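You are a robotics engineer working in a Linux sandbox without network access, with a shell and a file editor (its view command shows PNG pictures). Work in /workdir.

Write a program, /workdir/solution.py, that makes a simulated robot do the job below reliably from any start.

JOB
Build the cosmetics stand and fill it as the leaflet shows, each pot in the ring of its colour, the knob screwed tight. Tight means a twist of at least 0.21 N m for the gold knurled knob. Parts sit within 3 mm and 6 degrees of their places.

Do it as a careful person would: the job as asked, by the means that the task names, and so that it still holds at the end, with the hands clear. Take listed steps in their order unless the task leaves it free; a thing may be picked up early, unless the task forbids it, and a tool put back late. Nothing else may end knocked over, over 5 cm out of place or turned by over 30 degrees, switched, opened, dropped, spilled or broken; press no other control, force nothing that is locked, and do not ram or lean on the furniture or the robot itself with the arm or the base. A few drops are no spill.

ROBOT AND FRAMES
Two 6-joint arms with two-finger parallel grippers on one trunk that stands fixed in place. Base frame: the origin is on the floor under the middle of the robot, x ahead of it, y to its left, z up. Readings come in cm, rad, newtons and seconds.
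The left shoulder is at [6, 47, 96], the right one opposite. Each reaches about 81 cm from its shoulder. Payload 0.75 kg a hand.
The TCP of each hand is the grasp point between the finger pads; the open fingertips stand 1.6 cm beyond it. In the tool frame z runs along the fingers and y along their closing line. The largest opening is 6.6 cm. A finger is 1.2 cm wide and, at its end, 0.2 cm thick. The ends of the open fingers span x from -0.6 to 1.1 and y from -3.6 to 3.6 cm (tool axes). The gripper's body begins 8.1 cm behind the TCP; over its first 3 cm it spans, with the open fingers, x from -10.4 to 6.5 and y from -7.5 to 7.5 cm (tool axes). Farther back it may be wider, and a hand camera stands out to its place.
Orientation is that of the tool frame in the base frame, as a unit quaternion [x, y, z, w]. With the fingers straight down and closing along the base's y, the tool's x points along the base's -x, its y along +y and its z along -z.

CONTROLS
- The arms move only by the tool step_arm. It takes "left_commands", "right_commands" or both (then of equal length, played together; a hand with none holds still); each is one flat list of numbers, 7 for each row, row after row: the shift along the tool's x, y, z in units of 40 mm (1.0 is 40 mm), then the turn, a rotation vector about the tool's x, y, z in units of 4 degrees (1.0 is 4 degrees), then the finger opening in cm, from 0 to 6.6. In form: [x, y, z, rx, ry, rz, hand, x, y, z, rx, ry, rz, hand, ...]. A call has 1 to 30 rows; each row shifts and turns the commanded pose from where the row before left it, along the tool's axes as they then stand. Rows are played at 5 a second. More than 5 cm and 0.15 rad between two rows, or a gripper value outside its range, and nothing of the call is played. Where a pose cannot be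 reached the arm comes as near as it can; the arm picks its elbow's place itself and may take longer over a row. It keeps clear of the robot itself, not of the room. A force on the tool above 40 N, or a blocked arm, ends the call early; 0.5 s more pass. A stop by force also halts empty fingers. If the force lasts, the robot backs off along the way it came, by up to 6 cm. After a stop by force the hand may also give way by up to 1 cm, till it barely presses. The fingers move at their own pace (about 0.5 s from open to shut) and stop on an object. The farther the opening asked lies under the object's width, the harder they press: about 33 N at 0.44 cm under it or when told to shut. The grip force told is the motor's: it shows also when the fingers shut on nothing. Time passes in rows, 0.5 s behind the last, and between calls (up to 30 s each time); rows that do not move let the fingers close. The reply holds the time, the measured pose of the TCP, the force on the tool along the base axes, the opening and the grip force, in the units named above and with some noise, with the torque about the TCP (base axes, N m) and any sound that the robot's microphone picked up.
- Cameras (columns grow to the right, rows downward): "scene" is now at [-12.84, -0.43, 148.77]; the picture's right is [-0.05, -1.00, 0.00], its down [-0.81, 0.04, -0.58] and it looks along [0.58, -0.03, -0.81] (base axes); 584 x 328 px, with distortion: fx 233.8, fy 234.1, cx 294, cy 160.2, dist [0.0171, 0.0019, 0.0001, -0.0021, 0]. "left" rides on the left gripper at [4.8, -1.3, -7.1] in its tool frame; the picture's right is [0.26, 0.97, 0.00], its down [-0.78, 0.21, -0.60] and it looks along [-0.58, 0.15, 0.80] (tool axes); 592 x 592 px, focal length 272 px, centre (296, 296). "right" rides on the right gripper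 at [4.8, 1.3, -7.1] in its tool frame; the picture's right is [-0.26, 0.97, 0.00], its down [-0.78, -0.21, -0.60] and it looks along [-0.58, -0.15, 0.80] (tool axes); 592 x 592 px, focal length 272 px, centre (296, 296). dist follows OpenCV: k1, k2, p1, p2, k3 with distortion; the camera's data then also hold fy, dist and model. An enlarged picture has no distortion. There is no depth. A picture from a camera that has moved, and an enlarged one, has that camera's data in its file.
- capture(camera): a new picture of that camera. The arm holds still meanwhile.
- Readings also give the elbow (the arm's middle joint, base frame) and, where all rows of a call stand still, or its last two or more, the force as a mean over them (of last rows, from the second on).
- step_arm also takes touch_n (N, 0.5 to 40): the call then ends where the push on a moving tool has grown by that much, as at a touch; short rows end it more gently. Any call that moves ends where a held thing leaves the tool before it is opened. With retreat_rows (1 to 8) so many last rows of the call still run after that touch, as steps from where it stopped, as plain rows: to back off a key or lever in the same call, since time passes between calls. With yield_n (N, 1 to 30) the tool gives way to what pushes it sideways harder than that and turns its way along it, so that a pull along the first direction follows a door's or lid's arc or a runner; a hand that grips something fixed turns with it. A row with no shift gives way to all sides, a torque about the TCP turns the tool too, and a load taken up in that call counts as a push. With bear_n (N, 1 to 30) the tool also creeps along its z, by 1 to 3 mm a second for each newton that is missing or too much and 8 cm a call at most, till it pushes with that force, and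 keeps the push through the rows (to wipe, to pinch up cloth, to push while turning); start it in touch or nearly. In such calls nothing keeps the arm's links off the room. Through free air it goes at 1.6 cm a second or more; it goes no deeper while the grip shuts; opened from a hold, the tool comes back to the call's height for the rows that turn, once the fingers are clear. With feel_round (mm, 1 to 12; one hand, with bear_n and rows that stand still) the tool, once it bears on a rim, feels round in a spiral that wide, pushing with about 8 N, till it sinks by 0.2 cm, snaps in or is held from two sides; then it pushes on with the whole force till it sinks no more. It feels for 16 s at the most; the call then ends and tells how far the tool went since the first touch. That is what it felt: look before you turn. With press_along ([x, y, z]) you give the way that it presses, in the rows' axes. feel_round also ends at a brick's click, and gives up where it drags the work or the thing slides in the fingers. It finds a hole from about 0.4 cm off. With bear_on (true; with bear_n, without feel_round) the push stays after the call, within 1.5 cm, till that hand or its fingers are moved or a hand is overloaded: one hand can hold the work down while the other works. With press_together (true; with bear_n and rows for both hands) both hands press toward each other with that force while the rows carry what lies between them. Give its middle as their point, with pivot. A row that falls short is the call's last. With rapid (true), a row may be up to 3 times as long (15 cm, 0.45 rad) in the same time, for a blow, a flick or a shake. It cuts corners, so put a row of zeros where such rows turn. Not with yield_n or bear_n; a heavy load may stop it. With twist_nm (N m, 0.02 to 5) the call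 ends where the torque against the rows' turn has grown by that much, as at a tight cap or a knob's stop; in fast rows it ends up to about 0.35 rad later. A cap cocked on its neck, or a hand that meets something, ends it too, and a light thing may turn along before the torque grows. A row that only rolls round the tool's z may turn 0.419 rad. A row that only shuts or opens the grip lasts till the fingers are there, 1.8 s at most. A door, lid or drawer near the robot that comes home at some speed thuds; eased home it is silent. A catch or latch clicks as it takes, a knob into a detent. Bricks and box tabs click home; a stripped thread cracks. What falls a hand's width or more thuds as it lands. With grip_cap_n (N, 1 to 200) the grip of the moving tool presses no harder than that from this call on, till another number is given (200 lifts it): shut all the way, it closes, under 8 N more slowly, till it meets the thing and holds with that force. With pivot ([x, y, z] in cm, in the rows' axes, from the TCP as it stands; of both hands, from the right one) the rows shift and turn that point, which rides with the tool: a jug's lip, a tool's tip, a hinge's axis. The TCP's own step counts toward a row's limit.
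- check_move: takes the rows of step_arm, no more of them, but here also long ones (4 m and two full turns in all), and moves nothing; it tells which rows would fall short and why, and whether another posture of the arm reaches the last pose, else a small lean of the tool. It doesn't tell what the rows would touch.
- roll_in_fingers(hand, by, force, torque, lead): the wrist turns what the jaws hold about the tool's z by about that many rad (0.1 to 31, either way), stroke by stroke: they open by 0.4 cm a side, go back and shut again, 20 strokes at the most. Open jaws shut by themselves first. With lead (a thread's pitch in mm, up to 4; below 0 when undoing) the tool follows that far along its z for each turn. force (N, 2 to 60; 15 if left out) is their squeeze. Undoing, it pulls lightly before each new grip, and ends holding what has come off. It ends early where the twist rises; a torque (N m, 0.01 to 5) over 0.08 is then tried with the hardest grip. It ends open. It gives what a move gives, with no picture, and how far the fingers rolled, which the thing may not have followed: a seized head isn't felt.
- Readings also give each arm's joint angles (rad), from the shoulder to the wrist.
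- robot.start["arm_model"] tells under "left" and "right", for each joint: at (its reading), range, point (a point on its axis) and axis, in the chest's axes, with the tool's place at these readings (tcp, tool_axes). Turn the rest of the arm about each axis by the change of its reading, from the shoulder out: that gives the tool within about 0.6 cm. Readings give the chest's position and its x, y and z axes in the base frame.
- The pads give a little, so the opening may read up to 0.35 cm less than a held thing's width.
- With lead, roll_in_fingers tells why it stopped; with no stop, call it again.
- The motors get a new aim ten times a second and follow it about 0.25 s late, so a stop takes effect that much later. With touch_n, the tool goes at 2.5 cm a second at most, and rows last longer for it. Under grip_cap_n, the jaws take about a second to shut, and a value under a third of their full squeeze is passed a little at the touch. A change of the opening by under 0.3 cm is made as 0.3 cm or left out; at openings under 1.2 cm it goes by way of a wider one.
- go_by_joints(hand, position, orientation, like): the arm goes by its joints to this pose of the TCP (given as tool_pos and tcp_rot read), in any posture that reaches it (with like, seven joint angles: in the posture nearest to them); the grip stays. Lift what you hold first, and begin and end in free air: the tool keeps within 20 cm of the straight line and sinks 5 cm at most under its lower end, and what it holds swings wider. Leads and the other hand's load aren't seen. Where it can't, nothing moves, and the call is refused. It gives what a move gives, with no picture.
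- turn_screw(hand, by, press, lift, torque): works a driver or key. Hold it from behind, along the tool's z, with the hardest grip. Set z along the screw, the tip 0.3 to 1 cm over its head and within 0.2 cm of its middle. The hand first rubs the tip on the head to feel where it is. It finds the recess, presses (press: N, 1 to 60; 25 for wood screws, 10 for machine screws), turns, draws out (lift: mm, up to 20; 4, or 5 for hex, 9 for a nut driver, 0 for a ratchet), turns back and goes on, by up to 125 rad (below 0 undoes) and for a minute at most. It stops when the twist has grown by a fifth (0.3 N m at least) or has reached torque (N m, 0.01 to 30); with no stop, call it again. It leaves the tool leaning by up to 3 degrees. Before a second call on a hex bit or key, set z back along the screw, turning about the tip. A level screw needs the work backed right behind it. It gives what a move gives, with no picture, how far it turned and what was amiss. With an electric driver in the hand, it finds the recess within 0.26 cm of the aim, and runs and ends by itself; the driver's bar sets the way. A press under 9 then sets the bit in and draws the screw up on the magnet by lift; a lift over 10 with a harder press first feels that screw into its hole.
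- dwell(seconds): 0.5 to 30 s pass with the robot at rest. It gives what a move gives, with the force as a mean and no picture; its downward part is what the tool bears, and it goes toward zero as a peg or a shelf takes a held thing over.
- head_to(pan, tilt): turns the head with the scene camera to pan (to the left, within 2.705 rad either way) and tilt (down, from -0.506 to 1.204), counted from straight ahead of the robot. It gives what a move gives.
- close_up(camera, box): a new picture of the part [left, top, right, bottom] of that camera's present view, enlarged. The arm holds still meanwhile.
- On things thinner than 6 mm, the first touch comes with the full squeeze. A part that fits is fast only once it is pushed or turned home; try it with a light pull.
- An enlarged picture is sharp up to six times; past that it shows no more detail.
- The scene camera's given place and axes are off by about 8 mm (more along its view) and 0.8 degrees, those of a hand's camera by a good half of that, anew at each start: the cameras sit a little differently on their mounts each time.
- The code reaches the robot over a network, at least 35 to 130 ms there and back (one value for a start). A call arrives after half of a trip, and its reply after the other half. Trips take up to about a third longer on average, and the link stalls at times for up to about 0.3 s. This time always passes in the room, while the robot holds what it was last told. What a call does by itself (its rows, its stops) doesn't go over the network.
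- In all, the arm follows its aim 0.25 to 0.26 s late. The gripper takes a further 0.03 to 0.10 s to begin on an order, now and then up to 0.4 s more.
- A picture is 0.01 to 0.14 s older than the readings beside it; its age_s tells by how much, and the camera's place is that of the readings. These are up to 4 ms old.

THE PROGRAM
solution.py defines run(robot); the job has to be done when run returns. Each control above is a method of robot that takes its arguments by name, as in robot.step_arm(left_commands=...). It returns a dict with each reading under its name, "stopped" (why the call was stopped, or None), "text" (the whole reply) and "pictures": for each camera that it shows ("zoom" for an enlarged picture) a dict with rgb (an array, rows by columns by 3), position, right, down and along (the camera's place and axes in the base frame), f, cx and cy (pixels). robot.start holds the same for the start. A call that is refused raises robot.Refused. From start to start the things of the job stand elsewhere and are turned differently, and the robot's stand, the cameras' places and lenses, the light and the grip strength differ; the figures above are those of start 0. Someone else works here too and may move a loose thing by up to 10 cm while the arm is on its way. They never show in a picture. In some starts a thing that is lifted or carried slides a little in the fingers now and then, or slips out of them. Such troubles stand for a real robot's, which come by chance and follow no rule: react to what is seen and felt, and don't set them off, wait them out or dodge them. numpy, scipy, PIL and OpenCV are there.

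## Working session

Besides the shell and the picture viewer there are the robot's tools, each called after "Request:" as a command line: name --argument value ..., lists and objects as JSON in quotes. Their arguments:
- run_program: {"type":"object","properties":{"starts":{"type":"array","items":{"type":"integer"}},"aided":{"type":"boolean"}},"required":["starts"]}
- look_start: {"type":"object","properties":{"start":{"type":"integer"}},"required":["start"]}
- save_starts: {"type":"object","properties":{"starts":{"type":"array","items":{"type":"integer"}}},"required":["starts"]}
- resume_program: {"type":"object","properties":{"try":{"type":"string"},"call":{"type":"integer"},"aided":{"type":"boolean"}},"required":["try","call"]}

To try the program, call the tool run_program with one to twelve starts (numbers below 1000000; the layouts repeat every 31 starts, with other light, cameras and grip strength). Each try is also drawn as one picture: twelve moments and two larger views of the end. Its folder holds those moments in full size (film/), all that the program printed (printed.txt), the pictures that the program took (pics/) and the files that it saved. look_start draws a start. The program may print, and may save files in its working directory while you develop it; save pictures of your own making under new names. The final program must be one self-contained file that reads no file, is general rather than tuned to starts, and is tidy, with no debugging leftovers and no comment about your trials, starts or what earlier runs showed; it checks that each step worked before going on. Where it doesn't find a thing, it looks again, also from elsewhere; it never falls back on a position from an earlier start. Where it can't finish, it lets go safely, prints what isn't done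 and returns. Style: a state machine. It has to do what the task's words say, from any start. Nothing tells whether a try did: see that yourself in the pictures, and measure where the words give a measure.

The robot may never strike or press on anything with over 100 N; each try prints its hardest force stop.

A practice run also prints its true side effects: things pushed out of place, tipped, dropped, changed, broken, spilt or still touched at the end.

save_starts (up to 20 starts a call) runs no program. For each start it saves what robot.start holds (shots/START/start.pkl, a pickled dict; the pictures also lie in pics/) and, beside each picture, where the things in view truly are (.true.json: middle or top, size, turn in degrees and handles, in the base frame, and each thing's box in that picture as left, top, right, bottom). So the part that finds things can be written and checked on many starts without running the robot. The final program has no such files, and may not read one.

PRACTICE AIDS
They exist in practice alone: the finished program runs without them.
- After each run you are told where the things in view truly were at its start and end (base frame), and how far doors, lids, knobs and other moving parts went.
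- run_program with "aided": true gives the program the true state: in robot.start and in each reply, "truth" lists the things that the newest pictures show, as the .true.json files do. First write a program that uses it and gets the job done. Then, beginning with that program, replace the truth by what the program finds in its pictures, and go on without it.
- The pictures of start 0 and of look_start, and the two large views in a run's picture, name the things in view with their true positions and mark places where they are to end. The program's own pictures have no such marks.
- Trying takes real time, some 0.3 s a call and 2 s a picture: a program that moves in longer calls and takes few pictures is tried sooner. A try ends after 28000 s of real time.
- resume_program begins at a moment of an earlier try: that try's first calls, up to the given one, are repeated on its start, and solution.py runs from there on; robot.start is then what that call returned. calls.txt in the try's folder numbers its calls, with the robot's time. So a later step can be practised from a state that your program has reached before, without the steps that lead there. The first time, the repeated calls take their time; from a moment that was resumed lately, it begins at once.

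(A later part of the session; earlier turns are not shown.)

View /workdir/v/a.png

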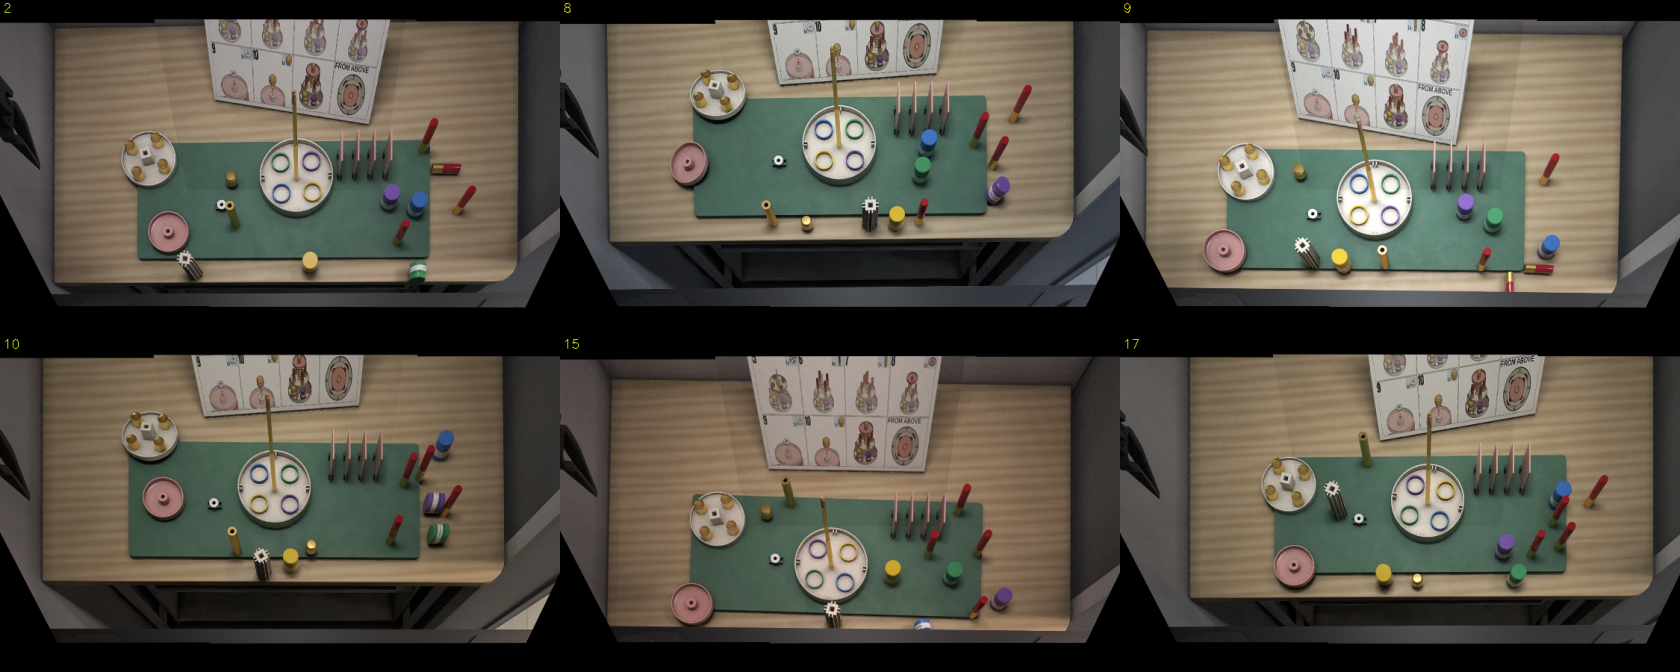

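View /workdir/v/b.png

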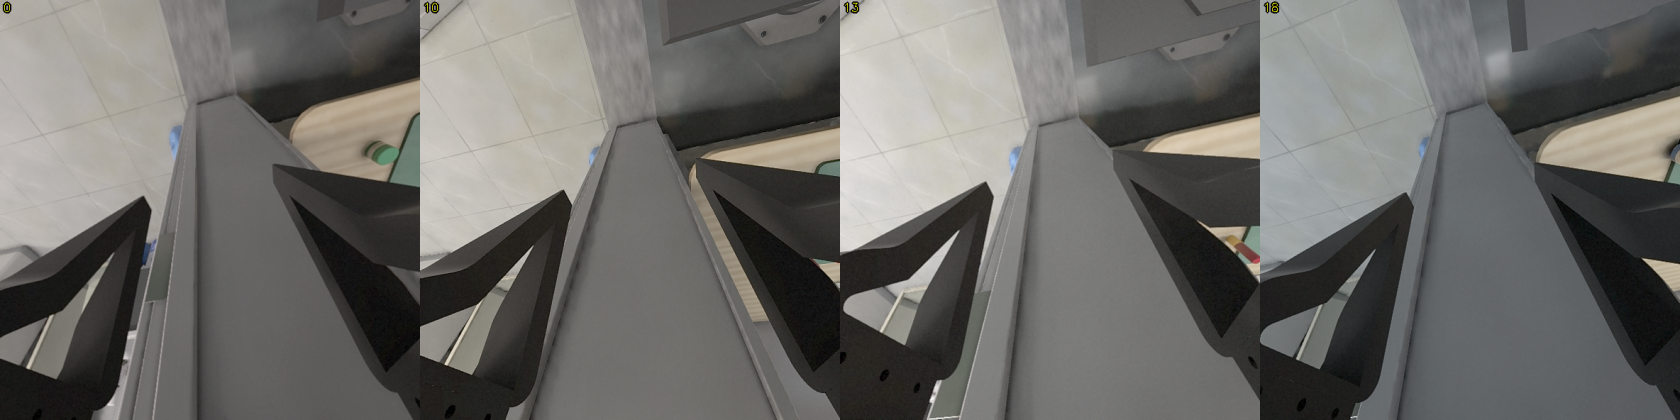

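```bash
cd /workdir; ls; wc -l src/* dev/*; cat src/a_geom.py
```

```text
dev
mont.py
pics
rp.sh
runs
shots
solution.py
src
start0
v
    101 src/a_geom.py
    104 src/b_shape.py
    208 src/d_vision.py
    126 src/e_arm.py
      0 dev/__pycache__
    112 dev/cal1.pk
     16 dev/cal1.py
     38 dev/cal2.py
     23 dev/core.py
     17 dev/jid.py
     30 dev/jq.py
      8 dev/jq2.py
     17 dev/layouts.py
    112 dev/lib0.py
    107 dev/measure.py
      9 dev/mosaic.py
     20 dev/rect.py
   1048 total
from dataclasses import dataclass

import cv2
import numpy as np
from scipy.spatial import ConvexHull
from scipy.spatial.transform import Rotation

# ------------------------------------------------------------------ frames
# Lengths are in cm, angles in rad; a pose is a 4 x 4 matrix.

UP = np.array([0.0, 0.0, 1.0])
DEG = np.pi / 180


def pose(rot=None, pos=None):
    m = np.eye(4)
    if rot is not None:
        m[:3, :3] = rot
    if pos is not None:
        m[:3, 3] = pos
    return m


def shift(x=0.0, y=0.0, z=0.0):
    return pose(pos=(x, y, z))


def inverse(m):
    return pose(m[:3, :3].T, -m[:3, :3].T @ m[:3, 3])


def apply(m, points):
    return np.asarray(points, float) @ m[:3, :3].T + m[:3, 3]


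def rot_y(a):
    c, s = np.cos(a), np.sin(a)
    return np.array([[c, 0, s], [0, 1, 0], [-s, 0, c]])


def rot_z(a):
    c, s = np.cos(a), np.sin(a)
    return np.array([[c, -s, 0], [s, c, 0], [0, 0, 1]])


def spin(a):
    return pose(rot_z(a))


def rot_of(vector):
    return cv2.Rodrigues(np.asarray(vector, float))[0]


def vector_of(rot):
    return Rotation.from_matrix(rot).as_rotvec()


def norm(v):
    return float(np.linalg.norm(v))


def unit(v):
    return np.asarray(v, float) / (norm(v) + 1e-12)


def wrap(a, period=2 * np.pi):
    return (a + period / 2) % period - period / 2


def bearing(v):
    return float(np.arctan2(v[1], v[0]))


def yaw_of(m):
    return float(np.arctan2(m[1, 0] - m[0, 1], m[0, 0] + m[1, 1]))


def lean_of(m):
    return float(np.arccos(np.clip(m[2, 2], -1, 1)))


def turn_onto(a, b):
    """The least rotation that takes direction a to direction b."""
    axis = np.cross(a, b)
    return rot_of(unit(axis) * np.arctan2(norm(axis), np.dot(a, b)))


def nudged(m, step, about):
    """Pose m shifted by step[:3] and turned by step[3:] about a point, all in the outer frame."""
    rot = rot_of(step[3:])
    return pose(rot, about + step[:3] - rot @ about) @ m


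def step_between(a, b, about):
    """The step for which nudged(a, step, about) is b."""
    d = b @ inverse(a)
    return np.r_[apply(d, about) - about, vector_of(d[:3, :3])]


def blend(a, b, share):
    return nudged(a, step_between(a, b, a[:3, 3]) * share, a[:3, 3])wc: dev/__pycache__: Is a directory
```

```bash
cd /workdir; cat src/b_shape.py; cat src/d_vision.py
```

```text
# ------------------------------------------------------------------ shapes

class Shape:
    """A rigid part: solids that hide what is behind them, and edges that show in pictures."""

    PITCH = 0.06
    SKIN = 0.02

    def __init__(self):
        self.tubes, self.hulls, self.walls, self.chains = [], [], [], []

    def line(self, a, b):
        a, b = np.array(a, float), np.array(b, float)
        n = int(norm(b - a) / self.PITCH + 1.37)
        t = (np.arange(n)[:, None] + 0.5) / n
        self.chains.append(np.c_[a + (b - a) * t, np.tile(unit(b - a), (n, 1))])

    def loop(self, corners):
        for a, b in zip(corners, np.roll(corners, 1, axis=0)):
            self.line(a, b)

    def square(self, half, z):
        self.loop([(half, half, z), (-half, half, z), (-half, -half, z), (half, -half, z)])

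    def circle(self, r, z, at=(0, 0)):
        n = int(2 * np.pi * r / self.PITCH + 1.37)
        a = np.arange(n) * 2 * np.pi / n
        c, s = np.cos(a), np.sin(a)
        self.chains.append(np.c_[at[0] + r * c, at[1] + r * s, np.full(n, z), -s, c, np.zeros(n)])

    def tube(self, inner, outer, low, high, at=(0, 0), outline=True):
        self.tubes.append((*at, inner, outer, low, high))
        if outline:
            self.walls.append((*at, outer, low, high))

    def hull(self, corners):
        faces = np.unique(ConvexHull(corners).equations.round(4), axis=0)
        self.hulls.append(faces)

    def box(self, a, b, quarter=0, edges="top side"):
        lo, hi = np.minimum(a, b), np.maximum(a, b)
        ring = np.array([(lo[0], lo[1], 0), (hi[0], lo[1], 0), (hi[0], hi[1], 0), (lo[0], hi[1], 0)])
        ring = ring @ rot_z(quarter * np.pi / 2).T
        bottom, top = ring + lo[2] * UP, ring + hi[2] * UP
        self.hull(np.r_[bottom, top])
        if "top" in edges:
            self.loop(top)
        if "bottom" in edges:
            self.loop(bottom)
        if "side" in edges:
            for p, q in zip(bottom, top):
                self.line(p, q)

    def done(self):
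        self.fixed = np.concatenate(self.chains) if self.chains else np.zeros((0, 6))
        self.tubes = np.array(self.tubes, float).reshape(-1, 6)
        most = max([len(h) for h in self.hulls], default=1)
        self.hulls = np.array([h[np.arange(most) % len(h)] for h in self.hulls]).reshape(-1, most, 4)
        return self

    def edges(self, eye):
        """Points and tangents of all edges, with the outlines of round walls as seen from eye."""
        out = [self.fixed]
        for x, y, r, low, high in self.walls:
            n = int((high - low) / self.PITCH + 1.37)
            z = low + (high - low) * (np.arange(n) + 0.5) / n
            to_eye = eye[:2] - (x, y)
            half = np.arccos(min(r / (norm(to_eye) + 1e-9), 1.0))
            for a in bearing(to_eye) + np.array([half, -half]):
                rows = np.tile([x + r * np.cos(a), y + r * np.sin(a), 0, 0, 0, 1.0], (n, 1))
                rows[:, 2] = z
                out.append(rows)
        return np.concatenate(out)

    def hides(self, points, eye, skin=SKIN):
        """Which points this shape hides from eye; a skin below 0 makes its solids larger."""
        ray = eye - points
        ray[np.abs(ray) < 1e-9] = 1e-9
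        hidden = np.zeros(len(points), bool)
        if len(self.tubes):
            x, y, inner, outer, low, high = self.tubes.T
            ta = (low + skin - points[:, 2:]) / ray[:, 2:]
            tb = (high - skin - points[:, 2:]) / ray[:, 2:]
            px, py = points[:, :1] - x, points[:, 1:2] - y
            a = ray[:, :1] ** 2 + ray[:, 1:2] ** 2
            mid = -(px * ray[:, :1] + py * ray[:, 1:2]) / a
            miss = px ** 2 + py ** 2 - mid ** 2 * a
            wide = np.sqrt(np.maximum((outer - skin) ** 2 - miss, 0) / a)
            bore = np.sqrt(np.maximum(np.where(inner > 0, inner + skin, 0) ** 2 - miss, 0) / a)
            enter = np.maximum(np.maximum(np.minimum(ta, tb), mid - wide), 0)
            leave = np.minimum(np.minimum(np.maximum(ta, tb), mid + wide), 1)
            hidden |= ((enter < leave) & ((enter < mid - bore) | (leave > mid + bore))).any(1)
        if len(self.hulls):
            normals = self.hulls[..., :3].reshape(-1, 3).T
            size = (len(points),) + self.hulls.shape[:2]
            depth = (points @ normals).reshape(size) + self.hulls[..., 3] + skin
            rate = (ray @ normals).reshape(size)
            t = -depth / np.where(np.abs(rate) < 1e-12, 1e-12, rate)
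            enter = np.where(rate < 0, t, 0).max(2).clip(0)
            leave = np.where(rate >= 0, t, 1).min(2).clip(max=1)
            hidden |= (enter < leave).any(1)
        return hidden


# ------------------------------------------------------------------ pictures

def camera_pose(picture):
    axes = np.array([picture["right"], picture["down"], picture["along"]]).T
    return pose(Rotation.from_matrix(axes).as_matrix(), picture["position"])


class View:
    """One picture without distortion, and the pose of its camera (z along the view)."""

    BINS = 8

    def __init__(self, picture):
        self.f, self.centre = picture["f"], np.array([picture["cx"], picture["cy"]]) - 0.5
        self.rgb = np.ascontiguousarray(picture["rgb"], np.uint8)
        self.pose = camera_pose(picture)
        self.size = np.array(self.rgb.shape[1::-1])
        tone = (np.arange(256, dtype=np.float32) / 255 + 0.01) ** 0.65 * 255
        self.tone = cv2.GaussianBlur(tone[self.rgb], (0, 0), 0.9)
        gx = cv2.Sobel(self.tone, cv2.CV_32F, 1, 0) / 8
        gy = cv2.Sobel(self.tone, cv2.CV_32F, 0, 1) / 8
        xx, yy, xy = (gx * gx).sum(2), (gy * gy).sum(2), (gx * gy).sum(2)
        self.slope = np.sqrt((xx + yy + np.hypot(xx - yy, 2 * xy)) / 2)
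        self.facing = np.arctan2(2 * xy, xx - yy) / 2
        self.grain = float(np.clip(np.percentile(self.slope[::3, ::3], 35), 0.5, 3.0))
        self._gaps = None

    @property
    def eye(self):
        return self.pose[:3, 3]

    def project(self, points):
        """Pixels and depths of points."""
        local = (np.asarray(points, float) - self.eye) @ self.pose[:3, :3]
        depth = np.maximum(local[..., 2:], 1e-3)
        return self.centre + self.f * local[..., :2] / depth, depth[..., 0]

    def shows(self, pixels, border=2):
        return ((pixels >= border) & (pixels <= self.size - 1 - border)).all(-1)

    def ground(self, pixels, height):
        """Where the rays through these pixels meet a level plane."""
        flat = (np.asarray(pixels, float) - self.centre) / self.f
        rays = np.concatenate([flat, np.ones_like(flat[..., :1])], -1) @ self.pose[:3, :3].T
        return self.eye + rays * (height - self.eye[2]) / rays[..., 2:]

    def gaps(self):
        """For each edge direction, every pixel's distance from the next edge of that direction."""
        if self._gaps is None:
            rows, cols = np.indices(self.slope.shape, np.float32)
            dx, dy = np.cos(self.facing), np.sin(self.facing)
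            ridge = self.slope > 2.2 * self.grain + 0.6
            for s in (1, -1):
                ridge &= self.slope >= cv2.remap(self.slope, cols + s * dx, rows + s * dy, cv2.INTER_LINEAR)
            _, labels, stats, _ = cv2.connectedComponentsWithStats(ridge.astype(np.uint8))
            ridge &= stats[labels, cv2.CC_STAT_AREA] >= 6
            maps = []
            for b in range(self.BINS):
                alike = np.abs(wrap(self.facing - b * np.pi / self.BINS, np.pi)) < 0.33
                maps.append(cv2.distanceTransform((~(ridge & alike)).astype(np.uint8), cv2.DIST_L2, 3))
            self._gaps = np.minimum(maps, 200)
        return self._gaps

    def crossings(self, pixels, normals, reach):
        """Edges met along each normal: their offsets in pixels and their weights (0 where there is none)."""
        steps = np.arange(-reach - 2, reach + 3)
        tangents = normals[:, ::-1] * (1, -1)
        profile = 0
        for along in (-1.5, 0, 1.5):
            at = ((pixels + along * tangents)[:, None] + steps[:, None] * normals[:, None]).astype(np.float32)
            profile = profile + cv2.remap(self.tone, at[..., 0], at[..., 1], cv2.INTER_LINEAR,
                                          borderMode=cv2.BORDER_REPLICATE) / 3
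        slope = np.linalg.norm(profile[:, 2:] - profile[:, :-2], axis=2) / 2
        before, here, after = slope[:, :-2], slope[:, 1:-1], slope[:, 2:]
        peak = (here >= before) & (here > after) & (here > 1.5 * self.grain + 0.4)
        offsets = steps[2:-2] + np.clip((after - before) / (2 * (2 * here - before - after) + 1e-6), -0.5, 0.5)
        return offsets, np.where(peak, here ** 2 / (here ** 2 + (3 * self.grain + 1) ** 2), 0)


def visible_edges(view, bodies, others, spacing):
    """Points and tangents of the edges of bodies that the view can show, some spacing pixels apart."""
    found = []
    for shape, place in bodies:
        rows = shape.edges(apply(inverse(place), view.eye))
        points, tangents = apply(place, rows[:, :3]), rows[:, 3:] @ place[:3, :3].T
        pixels, depth = view.project(points)
        length = np.linalg.norm(view.project(points + tangents * Shape.PITCH)[0] - pixels, axis=1)
        keep = view.shows(pixels) & (depth > 1) & ((np.arange(len(rows)) * 0.618034) % 1 < length / spacing)
        found.append(np.c_[points, tangents][keep])
    found = np.concatenate(found)
    for group, skin in ((bodies, Shape.SKIN), (others, -0.05)):
        for shape, place in group:
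            back = inverse(place)
            found = found[~shape.hides(apply(back, found[:, :3]), apply(back, view.eye), skin)]
    return found[:, :3], found[:, 3:]


def image_motion(view, points, tangents, about):
    """Pixels, edge normals, and how the pixels move with a step of the body (see nudged)."""
    pixels, depth = view.project(points)
    flat = (pixels - view.centre) / view.f
    axes = view.pose[:3, :3].T
    by_shift = (axes[:2] - flat[..., None] * axes[2]) * (view.f / depth)[:, None, None]
    along = (by_shift * tangents[:, None]).sum(2)
    normals = along[:, ::-1] * (1, -1) / (np.linalg.norm(along, axis=1, keepdims=True) + 1e-9)
    return pixels, normals, np.concatenate([by_shift, np.cross((points - about)[:, None], by_shift)], 2)


def spread(place=0.0, height=None, lean=0.0, yaw=None):
    """A square root of the covariance of a step: cm sideways and upward, degrees of lean and yaw."""
    height, yaw = place if height is None else height, lean if yaw is None else yaw
    return np.diag([place, place, height, lean * DEG, lean * DEG, yaw * DEG])


@dataclass
class Fit:
    pose: np.ndarray
    match: float          # share of the visible edges that the pictures show
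    count: int            # number of edge points that could be seen
    doubt: np.ndarray     # standard error of the step at the body's middle


class Fitter:
    """Finds the pose of rigidly joined shapes from their edges in some views."""

    def __init__(self, views, bodies, others=(), middle=(0, 0, 0)):
        self.views, self.bodies, self.others, self.middle = views, bodies, list(others), middle
        self.rng = np.random.default_rng(0)

    def edges(self, view, place, spacing):
        return visible_edges(view, [(s, place @ m) for s, m in self.bodies], self.others, spacing)

    def search(self, guess, root, keep):
        """The best few poses near a guess, by annealed sampling."""
        about = apply(guess, self.middle)
        tables = []
        for view in self.views:
            points, tangents = self.edges(view, guess, 5)
            pick = self.rng.permutation(len(points))[:260 // len(self.views)]
            if len(pick) > 5:
                pixels, normals, motion = image_motion(view, points[pick], tangents[pick], about)
                bins = np.round(np.arctan2(normals[:, 1], normals[:, 0]) / np.pi * View.BINS).astype(int)
                tables.append((view, pixels, (motion @ root).astype(np.float32), bins % View.BINS))
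        if not tables:
            return [guess]
        size = root.shape[1]
        cloud = self.rng.normal(size=(2500, size)).astype(np.float32)
        stiff = sum(np.einsum("nij,nik->jk", m, m) / len(m) for _, _, m, _ in tables) / len(tables)
        blur = np.sqrt(np.trace(stiff)) / 4
        for _ in range(9):
            blur = max(blur, 1.2)
            score = -0.004 * (cloud ** 2).sum(1)
            for view, pixels, motion, bins in tables:
                at = np.rint(pixels[..., None] + motion @ cloud.T).astype(int)
                gap = view.gaps()[bins[:, None], at[:, 1].clip(0, view.size[1] - 1),
                                  at[:, 0].clip(0, view.size[0] - 1)]
                score += (1 / (1 + (gap / blur) ** 2)).mean(0) / len(tables)
            cloud = cloud[np.argsort(-score)[:70]]
            if blur <= 1.2:
                break
            scatter = np.linalg.cholesky(np.linalg.inv(stiff / (1.3 * blur) ** 2 + 4 * np.eye(size)))
            noise = self.rng.normal(size=(1050, size)) @ scatter.T
            cloud = np.r_[cloud, np.tile(cloud, (15, 1)) + noise].astype(np.float32)
            blur *= 0.62
        best = []
        for c in cloud:
            if len(best) < keep and all((c - b) @ stiff @ (c - b) > 9 for b in best):
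                best.append(c)
        return [nudged(guess, root @ b, about) for b in best]

    def refine(self, place, guess, root, widths=(5.0, 3.0, 1.8, 1.0)):
        """Robust least squares on the edge offsets, with the guess and its spread as a prior."""
        about = apply(guess, self.middle)
        z = np.linalg.lstsq(root, step_between(guess, place, about), rcond=None)[0]
        match, count, system = 0.0, 0, np.eye(len(z))
        for width in widths:
            place = nudged(guess, root @ z, about)
            reach, rows, offsets, weights = int(2 * width + 2), [], [], []
            for view in self.views:
                points, tangents = self.edges(view, place, 5)
                if len(points):
                    pixels, normals, motion = image_motion(view, points, tangents, apply(place, self.middle))
                    o, w = view.crossings(pixels, normals, reach)
                    rows.append((motion * normals[..., None]).sum(1) @ root)
                    offsets.append(o)
                    weights.append(w)
            if not rows:
                break
            rows, offsets, weights = np.concatenate(rows), np.concatenate(offsets), np.concatenate(weights)
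            index, change = np.arange(len(rows)), np.zeros(len(z))
            for _ in range(5):
                miss = offsets - (rows @ change)[:, None]
                pull = weights / (1 + (miss / width) ** 2) ** 2
                best = pull.argmax(1)
                w = pull[index, best] / (2.5 * width) ** 2
                system = rows.T @ (rows * w[:, None]) + np.eye(len(z))
                change = np.linalg.solve(system, rows.T @ (w * offsets[index, best]) - z)
            z = z + change
            miss = offsets - (rows @ change)[:, None]
            match, count = float((np.sqrt(weights) * np.exp(-(miss / 1.5) ** 4)).max(1).mean()), len(rows)
        doubt = np.sqrt(np.diag(root @ np.linalg.solve(system, root.T)))
        return Fit(nudged(guess, root @ z, about), match, count, doubt)

    def find(self, guess, root, keep=3):
        fits = [self.refine(p, guess, root) for p in self.search(guess, root, keep)]
        return max(fits, key=lambda fit: fit.match)
```

```bash
cd /workdir; cat src/e_arm.py; cat dev/core.py; cat dev/mosaic.py
```

```text
# ------------------------------------------------------------------ arms

class Trouble(Exception):
    """A step did not work as planned."""


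class Linkage:
    """Kinematics of one arm; joint angles are counted alike on both sides."""

    UPPER, CRANK, FORE, HAND = np.hypot(30, 6), np.arctan2(6, 30), 30.0, 19.97
    REACH = 59.3
    LOW = np.array([-2.95, -1.70, 0.15, -2.95, -1.72, -2.95])
    HIGH = np.array([2.95, 1.17, 2.90, 2.95, 2.05, 2.95])

    def __init__(self, shoulder):
        self.shoulder = shoulder

    def chain(self, q):
        """The tool's pose, and the places of wrist and elbow."""
        waist = rot_z(q[0])
        elbow = self.shoulder + waist @ rot_y(q[1] + self.CRANK)[:, 2] * self.UPPER
        fore = waist @ rot_y(q[1] + q[2])
        wrist = elbow + fore[:, 2] * self.FORE
        rot = fore @ rot_z(q[3]) @ rot_y(q[4]) @ rot_z(q[5])
        return pose(rot, wrist + rot[:, 2] * self.HAND), wrist, elbow

    def tool(self, q):
        return self.chain(q)[0]

    def postures(self, tools):
        """Both wrist postures for each tool pose (... x 2 x 6), and whether they are within reach."""
        w = tools[..., :3, 3] - tools[..., :3, 2] * self.HAND - self.shoulder
        span = np.linalg.norm(w, axis=-1)
        waist = np.arctan2(w[..., 1], w[..., 0])
        bend = np.arccos(np.clip((span ** 2 - self.UPPER ** 2 - self.FORE ** 2) / (2 * self.UPPER * self.FORE), -1, 1))
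        upper = np.arccos(w[..., 2] / span) - np.arctan2(self.FORE * np.sin(bend), self.UPPER + self.FORE * np.cos(bend))
        cw, sw, cp, sp = np.cos(waist), np.sin(waist), np.cos(upper + bend), np.sin(upper + bend)
        fore = np.stack([np.stack(axis, -1) for axis in
                         ((cw * cp, sw * cp, -sp), (-sw, cw, 0 * sw), (cw * sp, sw * sp, cp))], -2)
        r = fore @ tools[..., :3, :3]
        q = np.stack([np.stack([waist, upper - self.CRANK, bend + self.CRANK,
                                np.arctan2(s * r[..., 1, 2], s * r[..., 0, 2]),
                                s * np.arccos(np.clip(r[..., 2, 2], -1, 1)),
                                np.arctan2(s * r[..., 2, 1], -s * r[..., 2, 0])], -1) for s in (1, -1)], -2)
        return q, (span < self.REACH)[..., None] & ((q > self.LOW) & (q < self.HIGH)).all(-1)

    def nearest(self, tool, near):
        q = self.postures(tool)[0]
        return q[np.abs(q - near).sum(1).argmin()]


class Arm(Linkage):
    """One arm and its gripper. Poses are true ones: the readings, put right by the joints' offsets."""

    BACK_OFF = np.array([0.009, 0.032, 0.018, 0, 0, 0])
    OPEN = 6.6

    def __init__(self, robot, side, readings):
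        hand = 1 if side == "left" else -1
        super().__init__(np.array(readings["chest position"], float) + (6, 47 * hand, 0))
        self.robot, self.side, self.readings, self.hand = robot, side, readings, hand
        self.signs = np.array([-hand, 1, 1, -hand, 1, -hand])
        self.offsets, self.mount_error = np.zeros(6), np.eye(4)
        self.mount = inverse(self.read_pose) @ camera_pose(readings["pictures"][side])
        self.aim, self.opening = self.read_pose, self.OPEN

    def reading(self, name):
        return self.readings[f"{self.side}_{name}"]

    @property
    def read_pose(self):
        return pose(Rotation.from_quat(self.reading("tcp_rot")).as_matrix(), self.reading("tool_pos"))

    @property
    def read_joints(self):
        return np.delete(self.reading("joint angles"), 2) * self.signs

    @property
    def joints(self):
        return self.read_joints + self.offsets

    @property
    def width(self):
        return self.reading("gripper_width")

    @property
    def pose(self):
        return self.tool(self.joints) @ inverse(self.tool(self.read_joints)) @ self.read_pose

    def true_of(self, read):
        return self.tool(self.nearest(read, self.read_joints) + self.offsets)

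    def read_of(self, true):
        return self.tool(self.nearest(true, self.joints) - self.offsets)

    def call(self, control, **arguments):
        reply = getattr(self.robot, control)(**arguments)
        self.readings.update({k: v for k, v in reply.items() if k != "pictures"})
        return reply

    def play(self, aims, **options):
        """Steps the command through these poses, one row each."""
        for first in range(0, len(aims), 30):
            rows = []
            for aim in aims[first:first + 30]:
                step = inverse(self.aim) @ aim
                move, turn = (step[:3, 3] / 4).round(3), (vector_of(step[:3, :3]) / (4 * DEG)).round(3)
                self.aim = self.aim @ pose(rot_of(turn * 4 * DEG), move * 4)
                rows += [*move.tolist(), *turn.tolist(), float(self.opening)]
            reply = self.call("step_arm", **{f"{self.side}_commands": rows}, **options)
            if reply["stopped"]:
                self.aim = self.read_pose
                raise Trouble(f"the {self.side} arm stopped: {reply['stopped']}")

    def swing(self, q):
        """Goes by the joints to the posture q."""
        read = q - self.offsets
        aim = self.tool(read)
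        reply = self.call("go_by_joints", hand=self.side, position=aim[:3, 3].tolist(),
                          orientation=Rotation.from_matrix(aim[:3, :3]).as_quat().tolist(),
                          like=np.insert(read * self.signs, 2, 0).tolist())
        self.aim = self.read_pose if reply["stopped"] else aim
        if reply["stopped"]:
            raise Trouble(f"the {self.side} arm stopped: {reply['stopped']}")
import glob as _g
for _f in sorted(_g.glob('/workdir/src/*.py')):
    exec(compile(open(_f).read(),_f,'exec'),globals())
import pickle
def load(f): return pickle.load(open(f,'rb'))
def overlay(view,bodies,others=(),spacing=4,col=(255,0,255),im=None,scale=1):
    if im is None:
        im=(255*(view.rgb/255.)**0.8).astype(np.uint8)
        if scale!=1: im=cv2.resize(im,None,fx=scale,fy=scale,interpolation=cv2.INTER_CUBIC)
    p,t=visible_edges(view,bodies,others,spacing)
    if len(p):
        for u in view.project(p)[0]:
            u=(u+0.5)*scale-0.5
            cv2.circle(im,(int(u[0]*16),int(u[1]*16)),12,col,-1,cv2.LINE_AA,4)
    return im
def sheet(ims,f,cols=3,w=None):
    if w: ims=[cv2.resize(i,(w,int(i.shape[0]*w/i.shape[1])),interpolation=cv2.INTER_AREA) for i in ims]
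    H=max(i.shape[0] for i in ims); W=max(i.shape[1] for i in ims)
    M=np.zeros(((len(ims)+cols-1)//cols*H,min(cols,len(ims))*W,3),np.uint8)
    for k,i in enumerate(ims): M[k//cols*H:k//cols*H+i.shape[0],k%cols*W:k%cols*W+i.shape[1]]=i
    cv2.imwrite(f,M[...,::-1])
def label(im,t):
    cv2.putText(im,t,(4,16),0,0.55,(0,0,0),3); cv2.putText(im,t,(4,16),0,0.55,(255,255,0),1); return im
from core import *
def mosaic(tiles):
    f=np.mean([t['f'] for t in tiles])
    lo=np.min([-np.array([t['cx'],t['cy']])/t['f'] for t in tiles],0); hi=np.max([(np.array(t['rgb'].shape[1::-1])-(t['cx'],t['cy']))/t['f'] for t in tiles],0)
    size=((hi-lo)*f).astype(int); out=np.zeros((size[1],size[0],3),np.uint8)
    for t in tiles:
        s=f/t['f']; o=(0.5-np.array([t['cx'],t['cy']]))*s-lo*f-0.5
        cv2.warpAffine(t['rgb'],np.array([[s,0,o[0]],[0,s,o[1]]]),tuple(size),out,cv2.INTER_LINEAR,cv2.BORDER_TRANSPARENT)
    return dict(tiles[0],rgb=out,f=f,cx=-lo[0]*f,cy=-lo[1]*f)
```

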